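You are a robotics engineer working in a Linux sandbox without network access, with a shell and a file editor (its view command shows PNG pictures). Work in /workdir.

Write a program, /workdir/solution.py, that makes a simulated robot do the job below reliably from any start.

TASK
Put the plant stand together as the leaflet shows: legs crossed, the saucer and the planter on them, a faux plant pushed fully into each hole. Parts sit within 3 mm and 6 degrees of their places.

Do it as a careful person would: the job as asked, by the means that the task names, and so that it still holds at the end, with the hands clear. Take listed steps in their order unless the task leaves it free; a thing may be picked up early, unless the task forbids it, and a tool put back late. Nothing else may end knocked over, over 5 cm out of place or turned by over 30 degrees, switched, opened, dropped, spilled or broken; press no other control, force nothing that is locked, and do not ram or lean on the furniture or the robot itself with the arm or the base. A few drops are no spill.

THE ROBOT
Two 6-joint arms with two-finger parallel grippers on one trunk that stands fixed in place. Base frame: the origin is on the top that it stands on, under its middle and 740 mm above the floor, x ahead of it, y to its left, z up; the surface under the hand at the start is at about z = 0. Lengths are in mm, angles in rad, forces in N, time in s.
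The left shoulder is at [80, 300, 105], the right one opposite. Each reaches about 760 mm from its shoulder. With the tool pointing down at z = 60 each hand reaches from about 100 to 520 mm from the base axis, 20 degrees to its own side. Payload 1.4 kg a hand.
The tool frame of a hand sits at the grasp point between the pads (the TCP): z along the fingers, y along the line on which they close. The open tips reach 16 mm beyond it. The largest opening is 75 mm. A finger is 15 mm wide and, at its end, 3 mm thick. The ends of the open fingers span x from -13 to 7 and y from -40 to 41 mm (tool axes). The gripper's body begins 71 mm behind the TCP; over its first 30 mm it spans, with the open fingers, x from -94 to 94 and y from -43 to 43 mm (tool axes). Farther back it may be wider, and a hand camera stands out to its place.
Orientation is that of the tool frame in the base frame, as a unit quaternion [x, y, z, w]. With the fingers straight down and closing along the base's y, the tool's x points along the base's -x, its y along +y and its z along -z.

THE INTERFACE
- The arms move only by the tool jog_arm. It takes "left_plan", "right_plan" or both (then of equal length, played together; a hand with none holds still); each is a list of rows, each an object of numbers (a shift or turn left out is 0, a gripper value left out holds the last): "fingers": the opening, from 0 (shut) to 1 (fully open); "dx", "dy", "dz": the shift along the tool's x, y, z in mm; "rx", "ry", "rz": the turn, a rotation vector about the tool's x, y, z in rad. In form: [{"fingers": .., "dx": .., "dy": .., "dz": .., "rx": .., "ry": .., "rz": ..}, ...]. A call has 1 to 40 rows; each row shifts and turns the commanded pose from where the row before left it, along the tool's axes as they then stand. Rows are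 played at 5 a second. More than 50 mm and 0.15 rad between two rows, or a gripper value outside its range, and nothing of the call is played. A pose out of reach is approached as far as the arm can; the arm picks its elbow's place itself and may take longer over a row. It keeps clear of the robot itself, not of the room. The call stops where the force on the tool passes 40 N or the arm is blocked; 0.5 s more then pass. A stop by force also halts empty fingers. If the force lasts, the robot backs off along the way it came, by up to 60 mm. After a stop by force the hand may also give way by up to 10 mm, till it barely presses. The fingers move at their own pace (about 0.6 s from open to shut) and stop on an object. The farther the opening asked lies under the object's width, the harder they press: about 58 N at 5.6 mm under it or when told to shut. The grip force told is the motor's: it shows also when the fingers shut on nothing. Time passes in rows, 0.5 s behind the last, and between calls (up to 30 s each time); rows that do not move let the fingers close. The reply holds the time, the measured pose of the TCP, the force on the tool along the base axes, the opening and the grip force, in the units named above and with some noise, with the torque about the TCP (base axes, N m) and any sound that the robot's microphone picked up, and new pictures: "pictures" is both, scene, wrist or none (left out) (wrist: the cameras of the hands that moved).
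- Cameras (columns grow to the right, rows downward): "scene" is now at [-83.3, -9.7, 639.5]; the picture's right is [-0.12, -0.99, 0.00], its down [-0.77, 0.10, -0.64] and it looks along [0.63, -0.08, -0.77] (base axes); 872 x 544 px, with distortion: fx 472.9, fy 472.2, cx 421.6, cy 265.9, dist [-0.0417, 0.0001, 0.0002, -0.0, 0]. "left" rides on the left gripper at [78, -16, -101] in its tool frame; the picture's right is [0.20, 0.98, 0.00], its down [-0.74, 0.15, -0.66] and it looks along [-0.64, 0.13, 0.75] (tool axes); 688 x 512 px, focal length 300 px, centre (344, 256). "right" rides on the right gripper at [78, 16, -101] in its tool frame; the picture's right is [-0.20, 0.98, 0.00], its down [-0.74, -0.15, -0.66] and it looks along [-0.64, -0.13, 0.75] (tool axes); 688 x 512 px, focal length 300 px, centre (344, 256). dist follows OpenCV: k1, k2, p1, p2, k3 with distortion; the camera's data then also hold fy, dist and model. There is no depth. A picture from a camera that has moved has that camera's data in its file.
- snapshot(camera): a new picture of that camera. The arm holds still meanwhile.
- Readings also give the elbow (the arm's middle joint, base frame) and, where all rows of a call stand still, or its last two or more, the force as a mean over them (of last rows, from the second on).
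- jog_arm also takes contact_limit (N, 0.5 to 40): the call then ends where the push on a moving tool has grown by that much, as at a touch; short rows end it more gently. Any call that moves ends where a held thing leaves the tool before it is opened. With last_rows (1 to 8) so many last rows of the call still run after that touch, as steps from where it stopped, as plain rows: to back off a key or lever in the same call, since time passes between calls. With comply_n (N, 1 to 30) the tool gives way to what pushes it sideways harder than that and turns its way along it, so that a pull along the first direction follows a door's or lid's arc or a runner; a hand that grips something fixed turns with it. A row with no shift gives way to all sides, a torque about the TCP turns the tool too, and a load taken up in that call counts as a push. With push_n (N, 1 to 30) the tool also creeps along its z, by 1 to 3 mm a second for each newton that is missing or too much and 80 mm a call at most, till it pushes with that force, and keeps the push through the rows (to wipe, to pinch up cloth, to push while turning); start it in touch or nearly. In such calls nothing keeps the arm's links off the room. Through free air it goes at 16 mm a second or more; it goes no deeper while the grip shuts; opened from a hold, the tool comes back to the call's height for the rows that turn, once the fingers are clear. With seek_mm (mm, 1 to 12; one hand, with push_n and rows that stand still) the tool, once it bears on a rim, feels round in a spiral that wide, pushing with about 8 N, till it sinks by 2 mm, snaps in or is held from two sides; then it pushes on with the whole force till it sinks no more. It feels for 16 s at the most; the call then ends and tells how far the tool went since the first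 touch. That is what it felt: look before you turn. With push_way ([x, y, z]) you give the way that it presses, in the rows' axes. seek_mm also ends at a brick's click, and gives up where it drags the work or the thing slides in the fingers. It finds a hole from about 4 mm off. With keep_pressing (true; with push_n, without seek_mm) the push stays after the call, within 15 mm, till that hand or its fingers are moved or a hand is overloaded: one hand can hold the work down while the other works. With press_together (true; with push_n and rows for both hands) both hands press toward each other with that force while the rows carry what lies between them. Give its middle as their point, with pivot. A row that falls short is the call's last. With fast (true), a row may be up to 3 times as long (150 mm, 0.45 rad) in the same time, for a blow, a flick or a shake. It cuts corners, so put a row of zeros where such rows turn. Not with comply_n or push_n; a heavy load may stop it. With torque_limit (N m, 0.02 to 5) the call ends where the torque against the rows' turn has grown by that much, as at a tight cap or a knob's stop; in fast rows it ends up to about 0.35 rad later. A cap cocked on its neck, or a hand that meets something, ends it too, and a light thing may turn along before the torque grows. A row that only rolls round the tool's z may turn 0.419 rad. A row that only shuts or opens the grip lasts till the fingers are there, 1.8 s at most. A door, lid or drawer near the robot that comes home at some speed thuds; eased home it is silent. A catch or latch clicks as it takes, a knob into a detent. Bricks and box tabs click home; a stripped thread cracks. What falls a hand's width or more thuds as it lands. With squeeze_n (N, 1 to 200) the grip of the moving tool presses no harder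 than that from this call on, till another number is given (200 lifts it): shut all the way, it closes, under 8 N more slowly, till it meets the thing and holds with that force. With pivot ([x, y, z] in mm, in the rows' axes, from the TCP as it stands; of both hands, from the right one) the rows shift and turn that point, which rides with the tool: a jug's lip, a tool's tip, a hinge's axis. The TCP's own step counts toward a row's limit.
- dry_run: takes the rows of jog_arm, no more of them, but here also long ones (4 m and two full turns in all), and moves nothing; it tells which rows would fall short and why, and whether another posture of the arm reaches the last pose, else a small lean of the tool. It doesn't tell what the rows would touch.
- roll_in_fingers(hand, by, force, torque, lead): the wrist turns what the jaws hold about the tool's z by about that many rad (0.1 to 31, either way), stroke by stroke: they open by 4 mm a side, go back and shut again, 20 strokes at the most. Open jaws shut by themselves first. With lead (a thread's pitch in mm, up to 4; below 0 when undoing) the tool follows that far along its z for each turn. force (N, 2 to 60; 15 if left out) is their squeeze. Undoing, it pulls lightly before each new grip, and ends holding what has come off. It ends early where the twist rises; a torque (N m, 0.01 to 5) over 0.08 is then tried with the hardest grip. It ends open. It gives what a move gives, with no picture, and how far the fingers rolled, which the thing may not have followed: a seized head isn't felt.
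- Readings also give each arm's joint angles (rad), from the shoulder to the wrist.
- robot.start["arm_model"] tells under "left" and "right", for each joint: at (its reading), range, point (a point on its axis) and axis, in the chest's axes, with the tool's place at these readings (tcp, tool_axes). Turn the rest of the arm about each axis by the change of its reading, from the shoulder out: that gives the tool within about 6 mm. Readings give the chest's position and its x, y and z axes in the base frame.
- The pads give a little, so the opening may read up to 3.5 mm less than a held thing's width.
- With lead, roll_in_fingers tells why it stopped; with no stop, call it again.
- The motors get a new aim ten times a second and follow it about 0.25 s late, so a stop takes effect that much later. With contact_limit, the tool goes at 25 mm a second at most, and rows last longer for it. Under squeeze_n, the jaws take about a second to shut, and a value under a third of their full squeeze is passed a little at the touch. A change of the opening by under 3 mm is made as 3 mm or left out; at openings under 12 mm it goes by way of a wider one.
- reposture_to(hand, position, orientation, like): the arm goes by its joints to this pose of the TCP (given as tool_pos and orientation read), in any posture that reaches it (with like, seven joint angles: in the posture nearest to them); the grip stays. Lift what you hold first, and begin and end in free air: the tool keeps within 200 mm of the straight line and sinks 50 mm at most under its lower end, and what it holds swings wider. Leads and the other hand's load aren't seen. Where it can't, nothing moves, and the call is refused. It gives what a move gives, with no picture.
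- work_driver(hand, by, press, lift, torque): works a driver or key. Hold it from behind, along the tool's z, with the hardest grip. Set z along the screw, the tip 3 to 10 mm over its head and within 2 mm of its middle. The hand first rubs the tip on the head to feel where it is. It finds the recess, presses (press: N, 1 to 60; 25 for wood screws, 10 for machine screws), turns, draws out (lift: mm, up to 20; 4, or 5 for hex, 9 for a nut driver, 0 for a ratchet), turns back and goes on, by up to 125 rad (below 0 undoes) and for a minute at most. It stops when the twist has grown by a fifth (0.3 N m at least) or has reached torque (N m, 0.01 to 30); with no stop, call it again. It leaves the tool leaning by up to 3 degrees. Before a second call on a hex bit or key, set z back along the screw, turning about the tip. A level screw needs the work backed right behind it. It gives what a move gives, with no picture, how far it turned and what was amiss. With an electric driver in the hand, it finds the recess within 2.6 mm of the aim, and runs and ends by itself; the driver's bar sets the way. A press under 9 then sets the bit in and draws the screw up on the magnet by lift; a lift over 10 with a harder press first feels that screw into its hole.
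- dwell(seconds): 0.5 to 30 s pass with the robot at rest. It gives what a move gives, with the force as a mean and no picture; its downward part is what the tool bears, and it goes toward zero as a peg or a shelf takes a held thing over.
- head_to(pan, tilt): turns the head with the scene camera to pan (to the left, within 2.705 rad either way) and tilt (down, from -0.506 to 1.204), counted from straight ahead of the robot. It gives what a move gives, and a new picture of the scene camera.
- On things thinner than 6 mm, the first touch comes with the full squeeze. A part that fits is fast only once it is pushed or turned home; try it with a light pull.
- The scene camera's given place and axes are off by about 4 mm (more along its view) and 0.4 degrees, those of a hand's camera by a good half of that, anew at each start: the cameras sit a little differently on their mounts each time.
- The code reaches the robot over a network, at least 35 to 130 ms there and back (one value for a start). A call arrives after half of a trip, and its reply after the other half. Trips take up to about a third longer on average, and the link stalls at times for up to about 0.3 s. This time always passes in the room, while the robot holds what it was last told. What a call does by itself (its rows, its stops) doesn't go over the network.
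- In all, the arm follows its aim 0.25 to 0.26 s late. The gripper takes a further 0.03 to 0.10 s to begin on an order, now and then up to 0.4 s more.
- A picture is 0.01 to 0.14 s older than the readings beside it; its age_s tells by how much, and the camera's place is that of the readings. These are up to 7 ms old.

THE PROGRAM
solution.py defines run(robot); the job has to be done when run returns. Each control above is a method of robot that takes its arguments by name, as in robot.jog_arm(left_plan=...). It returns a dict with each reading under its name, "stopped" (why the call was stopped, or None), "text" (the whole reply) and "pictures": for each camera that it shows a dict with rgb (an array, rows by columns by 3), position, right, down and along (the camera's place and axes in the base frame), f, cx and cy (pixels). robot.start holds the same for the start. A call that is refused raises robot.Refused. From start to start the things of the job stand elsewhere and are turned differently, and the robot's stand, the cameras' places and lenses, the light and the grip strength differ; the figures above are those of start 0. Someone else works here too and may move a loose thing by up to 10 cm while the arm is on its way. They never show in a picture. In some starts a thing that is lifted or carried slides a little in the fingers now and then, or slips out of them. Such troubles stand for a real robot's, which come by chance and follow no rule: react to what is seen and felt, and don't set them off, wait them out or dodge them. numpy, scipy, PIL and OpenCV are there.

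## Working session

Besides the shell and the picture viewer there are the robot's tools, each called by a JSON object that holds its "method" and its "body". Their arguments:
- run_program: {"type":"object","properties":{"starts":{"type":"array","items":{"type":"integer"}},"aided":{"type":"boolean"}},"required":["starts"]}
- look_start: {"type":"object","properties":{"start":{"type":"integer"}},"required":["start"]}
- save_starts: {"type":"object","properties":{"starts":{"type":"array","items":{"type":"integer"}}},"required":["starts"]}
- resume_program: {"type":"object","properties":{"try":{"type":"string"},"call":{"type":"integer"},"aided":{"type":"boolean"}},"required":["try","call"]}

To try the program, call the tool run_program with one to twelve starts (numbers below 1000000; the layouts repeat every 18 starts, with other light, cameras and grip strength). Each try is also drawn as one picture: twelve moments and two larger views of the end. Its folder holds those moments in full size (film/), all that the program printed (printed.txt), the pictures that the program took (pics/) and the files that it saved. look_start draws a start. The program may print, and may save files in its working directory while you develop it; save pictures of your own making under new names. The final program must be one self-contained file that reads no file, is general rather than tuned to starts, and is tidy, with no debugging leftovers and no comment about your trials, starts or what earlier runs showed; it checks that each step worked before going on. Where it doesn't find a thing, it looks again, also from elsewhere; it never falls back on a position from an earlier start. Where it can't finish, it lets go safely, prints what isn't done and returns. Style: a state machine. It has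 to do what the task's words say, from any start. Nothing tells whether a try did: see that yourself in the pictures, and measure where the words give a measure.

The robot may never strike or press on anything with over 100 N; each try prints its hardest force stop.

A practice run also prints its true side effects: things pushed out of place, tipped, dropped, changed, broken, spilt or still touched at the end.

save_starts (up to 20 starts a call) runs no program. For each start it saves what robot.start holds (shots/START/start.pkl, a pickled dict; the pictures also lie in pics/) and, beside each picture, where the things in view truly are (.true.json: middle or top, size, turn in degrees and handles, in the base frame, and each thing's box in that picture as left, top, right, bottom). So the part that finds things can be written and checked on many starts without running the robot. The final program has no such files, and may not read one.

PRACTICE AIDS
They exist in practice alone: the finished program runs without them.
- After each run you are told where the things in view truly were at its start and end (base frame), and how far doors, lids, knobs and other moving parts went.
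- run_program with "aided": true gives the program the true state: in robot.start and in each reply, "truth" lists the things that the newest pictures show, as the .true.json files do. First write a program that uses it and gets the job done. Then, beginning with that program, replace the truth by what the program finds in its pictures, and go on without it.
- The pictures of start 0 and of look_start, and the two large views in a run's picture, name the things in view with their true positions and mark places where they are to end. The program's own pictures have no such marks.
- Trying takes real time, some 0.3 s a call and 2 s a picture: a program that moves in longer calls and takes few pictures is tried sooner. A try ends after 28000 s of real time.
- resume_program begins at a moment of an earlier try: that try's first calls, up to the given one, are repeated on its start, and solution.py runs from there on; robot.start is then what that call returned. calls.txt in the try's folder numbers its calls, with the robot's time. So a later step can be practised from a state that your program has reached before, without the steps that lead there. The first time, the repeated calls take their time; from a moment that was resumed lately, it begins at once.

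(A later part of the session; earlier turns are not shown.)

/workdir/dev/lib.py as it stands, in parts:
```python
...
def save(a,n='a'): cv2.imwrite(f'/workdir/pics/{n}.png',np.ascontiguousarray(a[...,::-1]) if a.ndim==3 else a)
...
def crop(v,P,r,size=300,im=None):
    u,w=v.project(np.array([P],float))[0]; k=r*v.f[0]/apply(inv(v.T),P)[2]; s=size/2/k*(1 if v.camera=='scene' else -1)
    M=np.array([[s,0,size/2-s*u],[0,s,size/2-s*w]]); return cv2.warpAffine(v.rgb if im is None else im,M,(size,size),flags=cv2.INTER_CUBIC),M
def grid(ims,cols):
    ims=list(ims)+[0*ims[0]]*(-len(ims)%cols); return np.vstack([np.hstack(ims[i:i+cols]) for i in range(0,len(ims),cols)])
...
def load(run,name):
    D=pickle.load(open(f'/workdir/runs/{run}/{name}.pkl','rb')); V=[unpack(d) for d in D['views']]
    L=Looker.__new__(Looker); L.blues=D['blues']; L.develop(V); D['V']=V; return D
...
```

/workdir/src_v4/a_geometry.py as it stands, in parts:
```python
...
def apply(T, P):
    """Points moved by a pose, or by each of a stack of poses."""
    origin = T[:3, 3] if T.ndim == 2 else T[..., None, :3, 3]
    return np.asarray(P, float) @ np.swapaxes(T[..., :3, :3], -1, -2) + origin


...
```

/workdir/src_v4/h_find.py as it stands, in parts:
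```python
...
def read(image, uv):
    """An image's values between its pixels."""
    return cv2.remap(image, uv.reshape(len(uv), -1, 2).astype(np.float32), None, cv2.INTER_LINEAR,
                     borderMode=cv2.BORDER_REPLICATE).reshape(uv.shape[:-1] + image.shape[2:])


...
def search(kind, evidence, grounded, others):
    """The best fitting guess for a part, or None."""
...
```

```bash
cd /workdir/dev; grep -n "" ../runs/031_start84/log.txt | sed -n '1,19p' | cut -c1-230; sed -n 60,80p ../runs/031_start84/calls.txt | cut -c1-200; ls ../runs/031_start84/
```

```text
1:start 0s call0
2:learn 9s call4
3:  located notc [ 0.4  0.  62.4] t0 | cros [  60.4 -199.9   62.2] t0 | sauc [-108.8  188.1    8.6] t1 | plan [ 80.5 232.   41.2] t1 | succ [ -96.1 -369.7   23.3] t1 | succ [-248.  -208.9   23.3] t0 | cact [  36.  -137.6   14. ] t
4:choose 111s call41
5:approach 111s call41 cros r w75.0 
6:  look0 call45 rs 89 82 58 73 78 76 0 cros [  60.1 -199.9   62.1] t0.3 err[ 0.1  0.1 -0.9] yaw-0 t0
7:  look1 call48 rs 88 85 62 73 78 74 81 cros [  60.7 -200.1   62. ] t0.3 err[ 0.7 -0.1 -1. ] yaw0 t0
8:  settle [ 0.1 -0.3 -0.4  2.9 -2.3  1.3] 3 [ 0.6  0.5  0.6  0.6  0.4 -0.4]
9:  settle [ 0.2 -0.6 -0.   0.3 -1.4  2.9] 3 [ 0.3 -0.2  0.3 -0.7  0.5  0.3]
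10:take_hold 158s call55 cros r w40.0 
11:decide 163s call57 cros r w14.7 
12:  look2 call59 rs 88 77 62 71 80 74 81 cros [  57.3 -200.2   77.2] t4.3 err[ 7.3 -0.2 14.2] yaw1 t0
13:carry 164s call59 cros r w14.7 
14:  look3 call63 rls 85 90 62 50 41 78 24 cros [-14.8   0.2 127.5] t1.5 err[ 0.2 -0.8 -0.5] yaw-0 t2 | notc [ 1.  -0.5 62.6] t0.1 err[ 1.  -0.5 -0.4] yaw0 t0
15:align 178s call64 cros r w14.9 [ 6.2 25.   0.8]
16:  look4 call66 rls 91 78 60 68 63 72 65 cros [ 5.7 -5.5 88.2] t1.3 err[-0.3  0.5  0.2] yaw-0 t1 | notc [13.6  0.2 63.3] t12.3 err[-0.4  0.2  0.3] yaw-0 t12
17:  settle [1.6 0.6 0.2 4.2 6.5 9.1] 8 [ 0.2  0.4  0.1  2.6 -2.2  2.3]
18:  look5 call76 rls -- 89 60 60 20 73 75 cros [ 6.8  3.4 94.9] t1.9 err[-0.2  0.4 -0.1] yaw0 t2
19:  TROUBLE Trouble('the notched leg frame is not where it was')
60 169.6 s jog_arm
61 173.8 s jog_arm
62 174.6 s jog_arm
63 174.7 s snapshot
64 178.1 s jog_arm
65 178.9 s jog_arm
66 179.0 s snapshot
67 181.4 s jog_arm
68 182.8 s jog_arm
69 183.8 s jog_arm
70 184.8 s jog_arm
71 186.2 s jog_arm
72 187.6 s jog_arm
73 188.6 s jog_arm
74 190.0 s jog_arm
75 190.8 s jog_arm
76 191.0 s snapshot
77 193.7 s dwell
78 196.9 s jog_arm
79 201.0 s jog_arm
80 208.2 s jog_arm
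calls.txt
film
film.png
log.txt
look000.pkl
look001.pkl
look002.pkl
look003.pkl
look004.pkl
look005.pkl
look006.pkl
look007.pkl
look008.pkl
look009.pkl
look010.pkl
look011.pkl
look012.pkl
look013.pkl
look014.pkl
look015.pkl
look016.pkl
look017.pkl
look018.pkl
look019.pkl
look020.pkl
look021.pkl
look022.pkl
look023.pkl
look024.pkl
look025.pkl
look026.pkl
look027.pkl
look028.pkl
look029.pkl
look030.pkl
look031.pkl
look032.pkl
look033.pkl
look034.pkl
look035.pkl
look036.pkl
look037.pkl
look038.pkl
look039.pkl
look040.pkl
look041.pkl
look042.pkl
look043.pkl
look044.pkl
look045.pkl
look046.pkl
look047.pkl
look048.pkl
look049.pkl
look050.pkl
look051.pkl
look052.pkl
look053.pkl
look054.pkl
look055.pkl
look056.pkl
look057.pkl
look058.pkl
look059.pkl
look060.pkl
look061.pkl
look062.pkl
look063.pkl
look064.pkl
look065.pkl
look066.pkl
look067.pkl
look068.pkl
look069.pkl
look070.pkl
look071.pkl
look072.pkl
look073.pkl
look074.pkl
look075.pkl
look076.pkl
look077.pkl
look078.pkl
look079.pkl
look080.pkl
look081.pkl
look082.pkl
look083.pkl
look084.pkl
look085.pkl
look086.pkl
look087.pkl
look088.pkl
look089.pkl
look090.pkl
pics
printed.txt
search000.pkl
search007.pkl
search052.pkl
solution.py
```

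```bash
cd /workdir/dev; cat > r9.py <<'EOF'
import glob,re,sys,numpy as np
H={'cros':34.75,'sauc':75,'plan':70.4,'succ':31.3,'cact':31.3,'notc':34.75}; R={}
for d in sorted(glob.glob('/workdir/runs/02[6-9]_start*')+glob.glob('/workdir/runs/03*_start*')):
    try: L=[l for l in open(d+'/log.txt').read().split('\n') if l and l[0]!=' ']
    except OSError: continue
    for a,b in zip(L,L[1:]):
        if a.startswith('carry') and b.startswith('align') and '[' in b:
            v=np.array(re.search(r'\[([^\]]*)\]',b).group(1).split(),float); R.setdefault(b.split()[3]+b.split()[4],[]).append([v[0],v[1]-H[b.split()[3]]])
for k,v in sorted(R.items()):
    v=np.array(v); print(k,len(v),'dz mean %.1f sd %.1f'%(v[:,1].mean(),v[:,1].std()),np.sort(v[:,1])[:5].round(1),'level',np.sort(v[:,0])[-4:].round(1))
EOF
python r9.py
```

```text
cactl 33 dz mean -1.0 sd 3.1 [-8.3 -7.4 -6.3 -6.  -4.9] level [5.5 5.6 5.8 5.8]
cactr 19 dz mean -1.9 sd 3.0 [-8.4 -6.3 -5.5 -5.2 -4.2] level [4.6 4.7 5.9 7. ]
crosl 30 dz mean -2.0 sd 3.2 [-10.   -8.6  -7.6  -5.4  -4.9] level [4.3 4.6 5.7 6.1]
crosr 28 dz mean -6.8 sd 3.0 [-12.  -11.1 -10.6 -10.   -9.8] level [4.2 4.3 5.3 6.2]
notcl 2 dz mean -8.3 sd 0.6 [-8.9 -7.8] level [0.4 4.5]
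notcr 1 dz mean -8.9 sd 0.0 [-9.] level [2.8]
planl 51 dz mean -3.5 sd 3.1 [-14.9 -12.7  -9.4  -8.6  -7.6] level [17.  17.4 17.7 18.3]
planr 3 dz mean 0.9 sd 2.4 [-2.5  2.6  2.7] level [12.9 13.6 14.3]
saucl 44 dz mean -5.4 sd 2.4 [-10.7  -9.1  -9.   -9.   -8.8] level [7.5 7.6 8.1 8.2]
saucr 10 dz mean -0.6 sd 2.1 [-4.9 -2.5 -2.4 -1.3 -0.3] level [5.4 5.4 5.5 6.6]
succl 56 dz mean -0.2 sd 3.1 [-8.8 -8.6 -7.2 -6.6 -5.7] level [5.1 5.7 5.7 6.1]
succr 54 dz mean -7.8 sd 3.8 [-15.  -12.8 -11.2 -11.1 -10.9] level [5.3 5.5 5.5 6.4]
```

```bash
cd /workdir/dev; export OMP_NUM_THREADS=1 OPENBLAS_NUM_THREADS=1; cat > v9.py <<'EOF'
from lib import *
ims=[]
for n in (1,2,3,4):
    D=load('031_start84',f'look{n:03d}')
    for v in D['V']:
        if v.camera in('right','scene'):
            T=D['things'][1][1]; im,M=crop(v,apply(T,[0,0,62]),130,320); ims.append(im.astype(np.uint8))
save(grid(ims[::2]+ims[1::2],4))
EOF
python v9.py
```

```text
(no output)
```

View /workdir/pics/a.png

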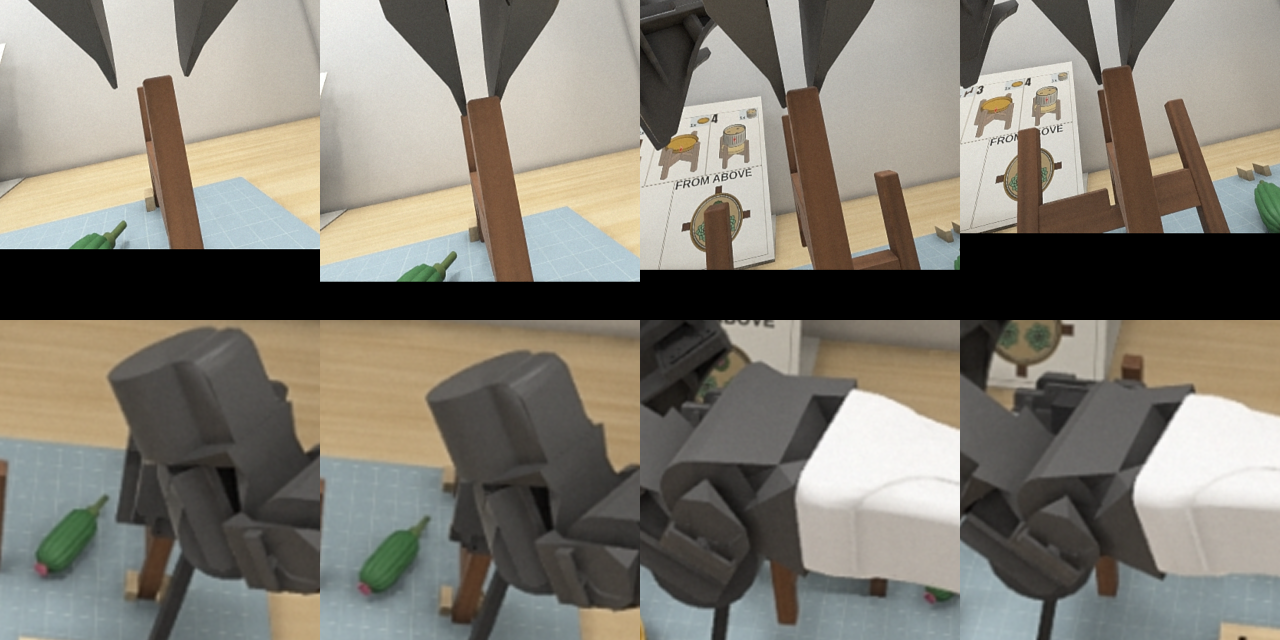

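```bash
cd /workdir/src; wc -l *; cat m_job.py
```

```text
   156 a_geometry.py
   234 b_vision.py
    82 c_calib.py
   185 d_arm.py
   128 e_solids.py
   157 f_things.py
   194 g_paths.py
   250 h_find.py
   182 j_eyes.py
   253 k_plans.py
   342 m_job.py
     2 z_run.py
  2165 total
# ---------------------------------------------------------------- the job
# A part that fits tightly swings in on an arc that is in line with its place at the height IN_LINE.

IN_LINE, NOTCH_DEPTH = 18.0, 12.4


class Builder(Planner):
    """The job as a state machine: each state takes one step, checks it and returns the next."""

    def __init__(self, robot):
        super().__init__(robot, place_board(robot.start['pictures']['scene']), robot.start)
        self.calibrated = False
        self.surveys = self.seatings = 0
        self.arm = self.thing = self.hold = self.grasp = self.goal = None
        self.way, self.height = Z, HOVER

    def run(self):
        state, troubles = self.start, 0
        while state:
            try:
                state = state()
            except Exception as trouble:
                print(f'{state.__name__}: {trouble}')
                troubles += 1
                state = None if state == self.finish else self.recover if troubles < 40 else self.finish
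        missing = [thing.kind.name for thing in self.things if not thing.done]
        print('Not in place: ' + ', '.join(missing) if missing else 'The plant stand is put together.')

    def start(self):
        """Lift both hands from where they start, which may be close above a part."""
        for arm in self.arms:
            poses = [tool_pose(arm.T[:3, 3] + up * Z, heading(self.base), lean)
                     for up, lean in ((20, 0), (60, 0.25), (110, 0.45))]
            self.follow(arm, arm.model.solve(np.array(poses)), 20)
            self.anchor(arm)
        return self.learn

    def learn(self):
        """Calibrate both arms on the board's grid, and find the parts in the same pictures."""
        views = []
        for arm in self.arms:
            self.rest(self.other(arm))
            self.rest(arm)
            views += self.calibrate(arm)
        self.calibrated = True
        self.rest(self.arms[1])
        self.locate(views + self.look([]))
        return self.choose

    def survey(self):
        """Look for what is lost: first round where it was, then everywhere, each time from new places."""
        self.surveys += 1
        if self.surveys > 4:
            return self.finish
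        last, views = self.lost()[0].last_rest, []
        for arm in self.arms:
            self.rest(arm)
        for arm in self.arms:
            spots = np.array(list(product((-210, -70, 70), SIDE[arm.hand] * np.array([40, 200, 360]))))
            spots = spots + self.random.normal(0, 35, spots.shape)
            if self.surveys == 1 and last is not None:
                spots = last[:2, 3] + circles([(45, 0)], 3)[:, :2]
            for k, _ in enumerate(self.tour(arm, () if arm.held else spots)):
                views += self.look([arm], k == 2)
            self.rest(arm)
        views += self.look([])
        self.update(views)
        self.locate(views)
        return self.choose

    def choose(self):
        """Pick the next part in the leaflet's order, and the hand and the grasp for it."""
        if self.lost():
            return self.survey
        self.surveys = 0
        self.judge()
        for arm in self.arms:
            if arm.held:
                self.arm, self.thing = arm, arm.held
                return self.decide
        for thing in self.agenda():
            cost, *choice = self.fetching(thing)
            if np.isfinite(cost):
                self.way, self.height, self.arm, self.hold, spin = choice
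                self.thing, self.grasp = thing, thing.kind.turns[spin] @ thing.kind.grasps[self.hold]
                thing.tries.append((self.arm, thing.T @ self.grasp))
                return self.approach
        return self.finish

    def approach(self):
        """Come down to the grasp, looking on the way whether the part is still there, and still out of its place."""
        arm, thing = self.arm, self.thing
        if not self.other(arm).held:
            self.rest(self.other(arm))
        goal = planned = self.where(thing) @ self.grasp
        away = lambda length: shift(*length * self.way) @ goal
        self.grip(arm, thing.kind.openings[self.hold])
        self.travel(arm, arm.model.solve(away(self.height)))
        for height in (0.5 * self.height, 0):
            self.observe([arm], thing)
            if height and self.engaged(thing):
                self.judge()
                if thing.done:
                    return self.choose
            goal = self.where(thing) @ self.grasp
            Q = arm.model.solve(goal[None])
            if (norm(gap(planned, goal)[3:]) > 12 or joint_room(Q) < 0
                    or self.room(arm, Q, self.obstacles(arm, (thing, self.other(arm)))) < 0):
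                raise Trouble(f'the {thing.kind.name} has moved')
            if not height:
                self.settle(arm, away(0.5 * self.height), allowed=spread(1.5, [1, 1, 5]), tries=4)
            self.glide(arm, away(height))
        if norm(self.settle(arm, goal, allowed=spread(1.5, 1), tries=5)[3:]) > 4:
            raise Trouble(f'the hand does not get to the {thing.kind.name}')
        return self.take_hold

    def take_hold(self):
        """Shut the fingers, check their width, and lift the part or take it from the other hand."""
        arm, thing, kind = self.arm, self.thing, self.thing.kind
        giver, engaged, width = self.holder(thing), self.engaged(thing), kind.widths[self.hold]
        self.grip(arm, 0, kind.squeeze)
        if arm.width < EMPTY or abs(arm.width - width) > 6 + width / 15:
            self.grip(arm, kind.openings[self.hold])
            raise Trouble(f'the fingers missed the {kind.name}')
        thing.last_rest = thing.last_rest if giver else thing.T
        arm.held, thing.T, thing.done, self.seatings = thing, inv(self.grasp), False, 0
        if giver:
            giver.held = None
            self.grip(giver, kind.openings[thing.hold])
            self.glide(giver, shift(*-HOVER * self.where(thing)[:3, 2]) @ giver.T)
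        thing.hold = self.hold
        if engaged:
            self.watch()
            return self.seat
        self.back_away(arm, 10 if giver else 25, self.way)
        return self.decide

    def decide(self):
        """See how the part sits in the hand, and whether it can go to its place like that."""
        arm, thing = self.arm, self.thing
        self.update(self.look([arm]), [thing])
        if self.lost():
            return self.survey
        self.rest(self.other(arm))
        if thing.match > FAINT and self.due(thing) and self.vacant(thing) and np.isfinite(thing.kind.costs[thing.hold]):
            cost, self.goal = self.aim(arm, self.places()[thing], thing.kind.rise, -0.4)
            if np.isfinite(cost):
                return self.carry
            if thing.kind.by_stem[thing.hold]:
                return self.offer
        return self.park

    def offer(self):
        """Hold a plant out by its stem, for the other hand to take by the head."""
        meeting = self.meeting(self.arm)
        if not meeting:
            return self.park
        posture, self.hold, spin = meeting
        self.travel(self.arm, posture)
        self.observe([self.arm], self.thing)
        self.arm, self.grasp = self.other(self.arm), self.thing.kind.turns[spin] @ self.thing.kind.grasps[self.hold]
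        self.way, self.height = Z, HOVER
        return self.approach

    def park(self):
        """Set the part down on a free spot of the board."""
        arm, tool = self.arm, self.parking(self.arm)
        self.travel(arm, arm.model.solve(raised(tool, HOVER)))
        self.glide(arm, raised(tool, 10))
        self.settle(arm, raised(tool, 10), allowed=spread(2, 3), tries=3)
        self.swing(arm, np.zeros(3), tool[2, 3] - 2 - arm.T[2, 3], False)
        self.let_go(arm, HOVER)
        self.observe([arm], self.thing)
        return self.choose

    def target(self):
        """The tool pose, near the present one, that puts the held part in its place."""
        cost, tool = self.aim(self.arm, self.places()[self.thing], 0.45 * self.thing.kind.rise, -1.2, steady=True)
        if np.isinf(cost):
            raise Trouble(f'the {self.thing.kind.name} does not get to its place as it is held')
        return tool

    def joint(self):
        """The point of the held part that meets the part below, in the tool frame."""
        return apply(self.thing.T, self.thing.kind.joint)

    def lead_in(self):
        """The tool pose at self.height from which the shoulder alone swings the part in."""
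        arm, kind = self.arm, self.thing.kind
        straight = IN_LINE if kind.pushes else 0
        posture = arm.model.solve(raised(self.target(), straight))
        return arm.model.tool(arm.swung(posture, self.joint(), self.height - straight))

    def watch(self, elsewhere=False):
        """Bring the other hand's camera to see the part go in, from across the first one's view."""
        arm, other, thing, tool = self.arm, self.other(self.arm), self.thing, self.target()
        postures = arm.model.solve(np.array([raised(tool, share * thing.kind.rise) for share in (0, 0.5, 1)]))
        points = apply(raised(tool, 10) @ thing.T, thing.kind.skin[::len(thing.kind.skin) // 40])
        sight = lambda T: unit(points.mean(0) - T[..., :3, 3])
        first, last = sight(tool @ arm.model.mount), sight(other.T @ other.model.mount)
        across = lambda T: 2 * (sight(T) @ first)**2 + 4 * elsewhere * (sight(T) @ last)**8
        self.viewpoint(other, points, (150, 340), (15, 55), across, thing,
                       [body for q in postures[joint_room(postures) > -1] for body in arm_bodies(arm, q)])

    def inspect(self):
        """Measure the held part and the one it goes onto with all cameras."""
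        k = min(self.things.index(self.thing), 4)
        needed = self.thing, *self.things[k - 1:k]
        self.observe([self.arm, self.other(self.arm)], *needed, strict=not self.engaged(self.thing))

    def carry(self):
        """Bring the part over its place."""
        arm, kind = self.arm, self.thing.kind
        self.skim(arm, self.goal)
        self.travel(arm, arm.model.solve(raised(self.goal, kind.rise)))
        self.watch()
        self.height = 1.15 * kind.entry + 6
        self.inspect()
        self.glide(arm, self.lead_in())
        return self.align

    def align(self):
        """Look and step in turn till the part is lined up."""
        arm, play = self.arm, self.thing.kind.play
        allowed = spread(1.8, [play, play, 4])
        for patience in (1, 1.2, 1.4, 1.7, 2, 3):
            self.inspect()
            goal, point = self.lead_in(), shift(*self.joint())
            error = max(norm((gap(arm.T @ point, goal @ point) / allowed).reshape(2, 3)))
            if error < patience:
                return self.lower
            if error > 8 / play:
                self.glide(arm, goal)
            self.settle(arm, goal, self.joint(), 0.7 * patience * allowed)
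        raise Trouble(f'the {self.thing.kind.name} does not line up')

    def lower(self):
        """Swing the part in, a little way at first, and go on only if nothing holds it up.

        A stem gets a second, longer push, as the mouth of its hole guides it in.
        """
        arm, kind, tool, point = self.arm, self.thing.kind, self.target(), self.joint()
        height = lambda: apply(arm.T, point)[2] - apply(tool, point)[2]
        if height() > kind.entry:
            self.swing(arm, point, kind.entry - 9 - height(), False)
            if kind.is_plant and height() > kind.entry - 4:
                self.glide(arm, raised(tool, 4), 6, False)
            if height() > kind.entry - 4:
                return self.back_off
            if kind is CROSSING:
                return self.mesh
        if kind.pushes:
            self.glide(arm, raised(tool, -2), 6, False)
        else:
            self.swing(arm, point, -2.5 - height(), False)
        return self.seat

    def mesh(self):
        """Ease the crossing frame's notch over the other frame's neck, and see that it doesn't ride on it."""
        self.swing(self.arm, self.joint(), NOTCH_DEPTH - 5.5 - self.misfit(self.thing)[1], False)
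        self.inspect()
        return self.lower if self.misfit(self.thing)[1] < NOTCH_DEPTH - 2.5 else self.back_off

    def seat(self):
        """Push the part home if it needs that, and see whether it is in its place."""
        arm, thing, kind = self.arm, self.thing, self.thing.kind
        for force in kind.pushes or (0,):
            if force and self.engaged(thing):
                self.press(arm, self.joint(), force)
            self.inspect()
            if self.misfit(thing)[1] < 1.7:
                break
        near = (self.misfit(thing) < ([2.5, 4, 6] if kind.pushes else [1.1, 2.3, 3])).all()
        if self.engaged(thing) and (near or kind.is_plant or self.seatings > 2):
            return self.centre if kind.is_plant else self.release
        return self.back_off

    def centre(self):
        """Slide the planter, which gives way a little to each stem, back to the stand's middle by the held plant."""
        for patience in (1.1, 1.3, 1.6, 2):
            offset = self.offset(self.things[3]) * LEVEL
            if norm(offset) < patience:
                break
            self.shove(self.arm, self.joint(), offset.clip(-2.5, 2.5))
            self.inspect()
        return self.release

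    def back_off(self):
        """Raise the part for another try: just off its seat if it is in, else clear, to be seen from elsewhere."""
        arm, thing, kind = self.arm, self.thing, self.thing.kind
        self.seatings += 1
        stays_in = self.engaged(thing) and not kind.pushes
        self.height = 5 if stays_in else 1.15 * kind.entry + 6
        self.swing(arm, self.joint(), self.height - self.misfit(thing)[1], False)
        if self.seatings > 6:
            return self.park
        if not stays_in:
            self.watch(elsewhere=True)
        return self.align

    def let_go(self, arm, rise):
        thing = arm.held
        thing.T, arm.held = self.where(thing), None
        self.grip(arm, thing.kind.releases[thing.hold], thing.kind.squeeze)
        self.swing(arm, np.zeros(3), 12)
        self.lift(arm, rise - 12)

    def release(self):
        """Let go, draw back and measure how the part has come to rest."""
        thing = self.thing
        self.let_go(self.arm, thing.kind.rise)
        thing.placings += 1
        thing.T = shift(*apply(thing.T, thing.kind.middle)) @ turn(2, heading(thing.T)) @ shift(*-thing.kind.middle)
        self.inspect()
        return self.choose

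    def recover(self):
        """After any trouble: note what has slipped out, get clear and take up the thread."""
        self.take(self.robot.dwell(seconds=1))
        for arm in sorted(self.arms, key=lambda arm: bool(arm.held)):
            thing = arm.held
            if thing and arm.width < EMPTY:
                thing.T, thing.last_rest, arm.held = None, self.where(thing), None
            if self.room(arm, arm.q[None], self.obstacles(arm, (self.other(arm),))) < MARGIN:
                self.back_away(arm, HOVER, self.way)
            if arm.adrift:
                self.anchor(arm)
        return self.choose if self.calibrated else self.learn

    def finish(self):
        """Set down what is still held, and take the hands away."""
        for arm in self.arms:
            if arm.held:
                drops = np.arange(0, 400, 4.0)
                points = apply(raised(self.where(arm.held), -drops), arm.held.kind.skin)
                touch = distance(GROUND + self.fixtures + self.parts([arm.held]), points).min(1) < 2
                self.glide(arm, raised(arm.T, -drops[touch.argmax()]), 6, False)
                self.let_go(arm, HOVER)
        for arm in self.arms:
            self.rest(arm)
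```

```bash
cd /workdir/dev; export OMP_NUM_THREADS=1 OPENBLAS_NUM_THREADS=1; cp -r ../src ../src_v5; cat ../src/g_paths.py; sed -n 1,157p ../src/f_things.py
```

```text
# ---------------------------------------------------------------- paths

EFFORT = np.array([450.0, 400, 350, 200, 150, 90])
MARGIN = 14.0
PLINTH = Ring(0, 60, -105, 150)
ROUND_POLE = Ring(0, 62, 120, 700)
UNKNOWN = (box((-330, 200), (-500, 420), (-50, 150)), shift())


def line(A, B, pitch=8.0):
    """Poses along the straight way from A to B."""
    x = gap(A, B)
    count = int(max(norm(x[3:]), 150 * norm(x[:3])) / pitch) + 1
    return np.array([nudge(A, x * (k + 1) / count) for k in range(count)])


def raised(T, height):
    return shift(z=height) @ T


def resting(arm):
    """The posture with the arm raised and drawn back, out of the way."""
    return np.array([0.1 * SIDE[arm.hand], -0.45, -0.1, -0.25, 0, 0])


class Mover(Rig):
    """Moves the arms clear of everything that is known."""

    def __init__(self, robot, base, reply):
        super().__init__(robot, base, reply)
        self.fixtures = fixtures(base)
        self.things = [Thing(NOTCHED), Thing(CROSSING), Thing(SAUCER), Thing(PLANTER),
                       Thing(SUCCULENT, 1), Thing(SUCCULENT, 2), Thing(CACTUS, 0)]
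        self.random = np.random.default_rng(0)

    def other(self, arm):
        return self.arms[arm is self.arms[0]]

    def holder(self, thing):
        return next((arm for arm in self.arms if arm.held is thing), None)

    def where(self, thing):
        arm = self.holder(thing)
        return arm.T @ thing.T if arm else thing.T

    def lost(self):
        return [thing for thing in self.things if thing.T is None]

    def parts(self, ignore=(), layout=()):
        """The solids of the things: where they are, or where a dict has them instead."""
        return [body for thing in self.things if thing not in ignore and thing.T is not None
                for body in thing.kind.at(layout[thing] if thing in layout else self.where(thing))]

    def obstacles(self, arm, ignore=(), layout=()):
        """All that an arm must keep clear of. While a thing is lost, that is all the room it might take.

        Where the other arm is to be ignored, it counts as resting.
        """
        other = self.other(arm)
        robot = [(LIMBS[0][1], arm.model.root), (PLINTH, other.model.root), (ROUND_POLE, self.base @ shift(10))]
        return (GROUND + self.fixtures + robot + [UNKNOWN] * bool(self.lost()) + self.parts((arm.held, *ignore), layout)
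                + arm_bodies(other, resting(other) if other in ignore else None))

    def clearance(self, arm, Q, bodies, width=None, load=None):
        """How near the arm, with the points of a load on its tool, comes to anything in each posture."""
        if not 0 < len(Q) <= 80:
            batches = [Q[k:k + 80] for k in range(0, len(Q), 80)]
            return np.concatenate([[]] + [self.clearance(arm, batch, bodies, width, load) for batch in batches])
        frames = arm.model.frames(Q)
        skin = hand_skin(arm.hand, arm.width if width is None else width)
        hand = apply(frames[6], skin if load is None else np.r_[skin, load])
        limbs = np.concatenate([apply(frames[i], P) for i, P in LIMB_SKINS], 1)
        upper_arm = [(solid, shift()) for i, solid in LIMBS if i == 1]
        return np.min([distance(bodies, hand).min(1), distance(bodies, limbs).min(1),
                       distance(upper_arm, apply(inv(frames[1]) @ frames[6], skin[::3]), 45.0).min(1) - 20], 0)

    def room(self, arm, Q, bodies):
        """The clearance of the arm as it is now, with what it holds."""
        load = apply(arm.held.T, arm.held.kind.skin) if arm.held else None
        return self.clearance(arm, Q, bodies, load=load)

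    def corners(self, arm, goal):
        """Postures straight above both ends of the way to a goal, a little over the higher one."""
        ends = arm.model.tool(np.array([arm.q, goal]))
        rises = ends[:, 2, 3].max() - ends[:, 2, 3]
        return arm.model.solve(np.concatenate([raised(ends, rises + more) for more in (3, 15, 40)]))

    def detours(self, arm, goal, count):
        """Random postures above and beside the direct way to a goal."""
        normal = lambda size: self.random.normal(0, size, count)
        share = self.random.uniform(-0.3, 1.3, (count, 1)).clip(0, 1)
        T = arm.model.tool(arm.q + share * (goal - arm.q))
        loose = arm.held is None or arm.held.kind not in (PLANTER, SAUCER)
        offset = shift(normal(70), normal(70), abs(normal(110)))
        return arm.model.solve(offset @ pose(None, T[:, :3, 3]) @ turn(2, normal(0.4)) @ pose(T[:, :3, :3])
                               @ turn(1, normal(0.5 if loose else 0.1)))

    def route(self, arm, goal):
        """Postures that lead to a goal posture: a lazily checked roadmap."""
        bodies = self.obstacles(arm)
        ends = self.room(arm, np.array([arm.q, goal]), bodies)
        for count in (0, 150, 600, 2000):
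            via = self.detours(arm, goal, count) if count else self.corners(arm, goal)
            via = via[joint_room(via) > 0.03]
            via = via[self.room(arm, via, bodies) > MARGIN][:max(count // 10, 6)]
            nodes = np.r_[[arm.q, goal], via]
            lengths, checked = norm((nodes[:, None] - nodes) * EFFORT) + 40, set()
            for _ in range(250):
                way, previous = [1], dijkstra(lengths, indices=0, return_predecessors=True)[1]
                while way[0] > 0:
                    way.insert(0, previous[way[0]])
                if way[0] < 0:
                    break
                for i, j in zip(way, way[1:]):
                    if (i, j) not in checked:
                        Q = np.linspace(nodes[i], nodes[j], int(lengths[i, j] / 12))
                        needed = np.min([end - 1.5 + norm((Q - q) * EFFORT) / 8 for end, q in zip(ends, nodes)], 0)
                        if (self.room(arm, Q, bodies) < np.minimum(needed, MARGIN)).any():
                            lengths[i, j] = lengths[j, i] = np.inf
                            break
                        checked.add((i, j))
                else:
                    return nodes[way[1:]]
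        raise Trouble(f'no free way for the {arm.hand} arm')

    def travel(self, arm, goal):
        if np.isnan(goal).any():
            raise Trouble(f'the {arm.hand} arm does not reach there')
        self.follow(arm, self.route(arm, goal), 25 if arm.held else 35)

    def glide(self, arm, goal, pace=12, free=True):
        """Move the tool straight to a pose."""
        Q = arm.model.solve(line(arm.T, goal))
        if joint_room(Q).min() < -0.03:
            raise Trouble(f'the {arm.hand} arm cannot go straight there')
        self.follow(arm, Q.clip(LOW, HIGH), pace, free)

    def skim(self, arm, goal):
        """Carry a thing low over the table toward a tool pose at the stand, as far as that way is free."""
        load = apply(arm.held.T, arm.held.kind.skin)
        poses = line(arm.T, raised(goal, apply(arm.T, load)[:, 2].min() - apply(goal, load)[:, 2].min()))
        Q = arm.model.solve(poses)
        free = (joint_room(Q) > 0.1) & (norm(apply(poses, load)[..., :2]).min(1) > 105)
        free[free] = self.room(arm, Q[free], self.obstacles(arm)) > MARGIN
        if free[:3].all():
            self.follow(arm, Q[np.minimum.accumulate(free)], 20)

    def lift(self, arm, height):
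        """Raise the tool: straight up as far as the joints allow, then by the shoulder."""
        Q = arm.model.solve(line(arm.T, raised(arm.T, height)))
        Q = np.r_[[arm.q], Q[np.minimum.accumulate(joint_room(Q)) > 0.02]]
        left = arm.T[2, 3] + height - arm.model.tool(Q[-1])[2, 3]
        self.follow(arm, [*Q, arm.swung(Q[-1], np.zeros(3), left)], 12, not arm.adrift)

    def back_away(self, arm, height, way):
        """Raise the tool. Where something is above it, first draw it back: by a given way or a better one."""
        ways = np.array([Z, way, unit(way + Z), -arm.T[:3, 2], unit(unit(arm.T[:3, 3] * LEVEL) + 0.3 * Z)])
        Q = arm.model.solve(shift(*(ways[:, None] * np.arange(10, 61, 10)[:, None]).reshape(-1, 3).T) @ arm.T)
        rooms, reached = np.full(len(Q), -30.0), joint_room(Q) > 0
        rooms[reached] = self.room(arm, Q[reached], self.obstacles(arm, (self.other(arm),)))
        rooms, reached = rooms.reshape(5, 6), reached.reshape(5, 6)
        best = np.argmax(rooms.clip(None, 5).sum(1) - np.arange(5))
        if best and reached[best].all() and (rooms[0, reached[0]] < 2).sum() > 1:
            self.glide(arm, shift(*60 * ways[best]) @ arm.T, 8, False)
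            height = max(height - 60 * ways[best, 2], 0)
        self.lift(arm, height)

    def rest(self, arm):
        if norm((arm.q - resting(arm)) * EFFORT) > 40:
            self.travel(arm, resting(arm))
        if not arm.held and arm.width < OPENING - 5:
            self.grip(arm, OPENING)

    def viewpoint(self, arm, points, span, elevation, score, subject=None, avoid=()):
        """Go where the hand's camera sees some points of a subject well. Tells whether there is such a place."""
        uniform = lambda *limits: self.random.uniform(*limits, 4000)
        around, high, far = uniform(-np.pi, np.pi), uniform(*elevation) * DEG, uniform(*span)
        camera = (shift(*points.mean(0)) @ turn(2, around) @ turn(1, high - np.pi / 2) @ shift(z=far) @ DOWN
                  @ turn(2, uniform(-np.pi, np.pi)) @ turn(0, -uniform(0.1, 0.4)) @ turn(1, uniform(-0.2, 0.2)))
        Q = arm.model.solve(camera @ inv(arm.model.mount), 3)
        cost = norm((Q - arm.q) * EFFORT) / 400 + far / 100 + score(camera)
        order, free = np.argsort(cost), []
        order = order[joint_room(Q[order]) > 0.08]
        bodies = self.obstacles(arm) + list(avoid)
        while len(order) and len(free) < 20:
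            batch, order = order[:40], order[40:]
            free += list(batch[self.room(arm, Q[batch], bodies) > MARGIN + 8])
        screens = self.fixtures + self.parts([subject]) + arm_bodies(self.other(arm)) + list(avoid)
        for k in free:
            fingers = [body for body in arm_bodies(arm, Q[k]) if body[0] is not CAMERA_CASE]
            cost[k] += 8 * hidden(screens + fingers, camera[k, :3, 3], points).mean()
        if free:
            self.travel(arm, Q[min(free, key=cost.item)])
        return bool(free)
# ---------------------------------------------------------------- things

def pinches(point, closing, leans, depth=0.0):
    """Tool poses that close on a point along the y axis of closing, leaning about that axis."""
    return shift(*point) @ closing @ turn(1, -np.asarray(leans) * DEG) @ DOWN @ shift(z=-depth)


def core(corners):
    """Points spread over a convex piece, a little under its surface."""
    middle, size = (corners.max(0) + corners.min(0)) / 2, np.ptp(corners, axis=0)
    return middle + (Hull(corners).skin(np.median(size) / 5 + 8) - middle) * np.maximum(1 - 7 / size, 0)


class Kind:
    """What is known of one kind of part, in its own frame, whose z axis is upright when in place.

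    solids: the room it takes. shapes: (corners, colour, roughness) of each convex piece as seen.
    holds: (tool poses, width, opening, cost of putting it in place so) for each way to hold it.
    folds: how many turns about z leave it the same. lies: how it may lie, in degrees about x and y.
    waist: the height about which it looks much the same when upside down, if it does.
    entry: how far above its place it has to be lined up. rise: where it is clear of the stand.
    joint: the point that meets the part below. pushes: the forces to seat it with, in turn.
    play: how closely it has to be lined up. close: how near its place it should end, on the level
    and in height in mm, and in degrees.
    """

    def __init__(self, name, solids, shapes, holds, folds, lies, entry, rise, joint=0, pushes=(),
                 squeeze=200, play=0.8, close=(1.6, 2, 3.5), waist=None):
        self.name, self.solids, self.shapes, self.waist = name, solids, shapes, waist
        self.lies = [turn(0, x * DEG) @ turn(1, y * DEG) for x, y in lies]
        self.entry, self.rise, self.joint = entry, rise, joint * Z
        self.pushes, self.squeeze, self.play, self.close = pushes, squeeze, play, np.array(close)
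        self.turns = turn(2, np.arange(folds) * 2 * np.pi / folds)
        self.grasps = np.concatenate([poses for poses, *_ in holds])
        self.widths, self.openings, self.costs = (
            np.concatenate([np.broadcast_to(hold[i], len(hold[0])) for hold in holds]) for i in (1, 2, 3))
        self.releases = np.maximum(self.widths + 12, 22)
        self.by_stem = self.widths == STEM_WIDTH
        self.is_plant = self.by_stem.any()
        self.skin = np.concatenate([solid.skin(7) for solid in solids])
        self.middle, self.size = Z * self.skin[:, 2].max() / 2, np.median(np.ptp(self.skin, axis=0))
        self.colour, self.samples = shapes[0][1], []
        for colour in dict.fromkeys(colour for _, colour, _ in shapes if colour != 'soil'):
            pieces = [corners for corners, own, _ in shapes if own == colour]
            points = np.concatenate([[P.mean(0)] if colour == 'hole' else core(P) for P in pieces])
            self.samples.append((colour, points, 0.6 if self.samples else 1.0))

    def at(self, T):
        return [(solid, T) for solid in self.solids]

    def rests(self, T):
        """The turns in which the part may be set down for a while, after it lay at T."""
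        return np.array([pose(T[:3, :3])] if self is SUCCULENT else self.lies[:1 + (self in (NOTCHED, CROSSING))])

    def ways_out(self, T):
        """The directions from which a hand may come to the part at T: slanting ones too by the stand."""
        outward = apply(T, self.middle) * LEVEL
        slants = (1.5, 0.6, 0.2) if 25 < norm(outward) < 170 else ()
        return [T[:3, 2] if self is PLANTER else Z] + [unit(unit(outward) + slant * Z) for slant in slants]

    def grounded(self, T):
        """T raised or lowered till the part rests on the board or the table."""
        P = apply(T, self.skin)
        return shift(z=(np.where((abs(P[:, :2]) < BOARD).all(1), 0, TABLE) - P[:, 2]).max()) @ T

    def nearest(self, T, other):
        """Of the poses that look like T, the one that is turned most like another."""
        like = T @ self.turns
        return like[np.argmax((like[:, :3, :3] * other[:3, :3]).sum((1, 2)))]


def leg_frame(name, neck, pushes):
    posts = [box((s * 61.5, s * 77.5), (-8, 8), (0, 125)) for s in (1, -1)]
    bars = [box((s * 8.3, s * 61.5), (-8, 8), (40.3, 65.2)) for s in (1, -1)] + [box((-8.3, 8.3), (-8, 8), neck)]
    bevelled = [np.array([corner - np.sign(corner - post.corners.mean(0)) * (1.5 - 1.35 * axis)
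                          for corner in post.corners for axis in np.eye(3)]) for post in posts]
    shapes = [(corners, 'wood', 0.2) for corners in bevelled + [bar.corners for bar in bars]]
    holds = [(pinches((69.5, 0, z), turn(2, k * np.pi / 2), AROUND, depth), 16, 40, 0.3 * (k % 2) + cost)
             for k in range(4) for z, depth, cost in ((108, 3, 0), (108, 13, 2), (17, 13, np.inf))]
    return Kind(name, posts + bars, shapes, holds, folds=2, lies=[(0, 0), (90, 0), (180, 0), (0, 90)],
                entry=25, rise=90, joint=46, pushes=pushes, waist=52.7)


def rim_holds(radius, tips, width, angles):
    """Pinches on a rim, with the fingers' tips at a height that is just clear of the floor inside it."""
    return [(turn(2, a * DEG) @ pinches((radius, 0, tips + 6.5 * np.sin(abs(lean) * DEG)),
                                        turn(2, side * np.pi / 2), [lean], 15.4), width, 22, abs(lean) / 100)
            for a in angles for side in (1, -1) for lean in range(-20, 51, 10)]


def plant(name, bulk, head, roughness, tilts, holds):
    stalk = [Ring(0, 3, 0, 22), Ring(0, 5.9, 22, 32)]
    shapes = [(circles(head, 36), name, roughness), (circles([(2.4, 0), (3, 1), (3, 22)], 24), 'stem', 0.15),
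              (stalk[1].corners, 'stem', 0.3)]
    leans = np.arange(-40, 41, 10)
    by_stem = (pinches((0, 0, 24), shift(), 180 + leans, 12), STEM_WIDTH, 34, abs(leans) / 60)
    to_shift = (pinches((0, 0, 13), shift(), range(90, 181, 15), 12), 6, 22, np.inf)
    return Kind(name, stalk + [Hull(circles(bulk, 16))], shapes, holds + [by_stem, to_shift],
                folds=36, lies=[(angle, 0) for angle in tilts], entry=22, rise=45,
                pushes=(12, 20, 28), squeeze=20, play=1.3, close=(4.5, 2, 8))


def head_holds(height, most, depth, width, opening):
    """Pinches on a plant's head, leaning by less than most degrees."""
    leans = AROUND[abs(AROUND) < most]
    return pinches((0, 0, height), shift(), leans, depth), width, opening, abs(leans) / 60


AROUND = np.arange(-170, 181, 10)
STEM_WIDTH = 9
HOLES = circles([(27.5, 68.7)], 3)
CACTUS_BODY = [(9, 32), (13, 36), (14.9, 42), (14.9, 80), (14.2, 85), (12, 91), (7, 95.7)]

NOTCHED = leg_frame('notched leg frame', (40.3, 52.5), ())
CROSSING = leg_frame('crossing leg frame', (53, 65.2), (3, 6))
SAUCER = Kind('saucer', [Ring(0, 60, 0, 3.5), Ring(56.7, 60, 0, 16)],
              [(circles([(58, 0), (60, 3), (60, 15.2), (59, 16)], 72), 'gold', 0.2)],
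              rim_holds(58.3, 6.8, 4, [0]), folds=72, lies=[(0, 0)], entry=60, rise=75)
PLANTER = Kind('planter', [Ring(0, 54, 0, 68.7), Ring(50.5, 55, 40, 82)],
               [(circles([(52.6, 0), (54.9, 66), (54.9, 81), (54.3, 82)], 72), 'white', 0.3)]
               + [(hole + circles([(6.6, 0)], 24), 'hole', 0.1) for hole in HOLES]
               + [(circles([(50.5, 82)], 72), 'soil', 0.3)],
               rim_holds(52.7, 70.7, 4, range(0, 120, 10)), folds=3, lies=[(0, 0), (90, 0)],
               entry=56, rise=72, waist=41)
CACTUS = plant('cactus', CACTUS_BODY, CACTUS_BODY, 0.5, (90,), [head_holds(z, 140, 8, 29, 48) for z in (60, 78)])
SUCCULENT = plant('succulent', [(6, 31), (21, 36), (17, 46), (10, 54), (4, 57)],
                  [(6, 33), (18.5, 38), (16.8, 46), (9, 54), (4, 56)], 1.8, (0, 70, 100, 125, 150, 170),
                  [head_holds(40, 80, 6, 42, 62)])


class Thing:
    """A part and its pose T: in the world, in the tool frame of the arm that holds it, or None if lost.

    tries: the arm and the tool pose of each time that a hand went for it.
    placings: how often it was let go in its place.
    """

    def __init__(self, kind, hole=None):
        self.kind, self.hole = kind, hole
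        self.T = self.last_rest = None
        self.done, self.match, self.hold = False, 0.0, 0
        self.tries, self.placings = [], 0


GROUND = [(box((-900, 900), (-1200, 1200), (-300, TABLE)), shift()),
          (box((-150, 150), (-300, 300), (-100, 0)), shift())]


def fixtures(base):
    """The blocks on the board, the leaflet, the wall and the head's pole."""
    leaflet = Hull([(x, y, z) for y in (-30, 520) for x, z in ((164, TABLE), (352, 270), (380, 270), (380, TABLE))])
    board = [box((-101, -75), (-301, -99), (-50, 25)), leaflet]
    board += [box((x - 12, x + 12), (-217, -183), (-50, 11)) for x in (-9.5, 129.5)]
    robot = [box((-500, 1200), (-900, -555), (-100, 900)), Ring(0, 34, -50, 700), Ring(0, 55, -50, 30)]
    return [(solid, shift()) for solid in board] + [(solid, base @ shift(10)) for solid in robot]
```

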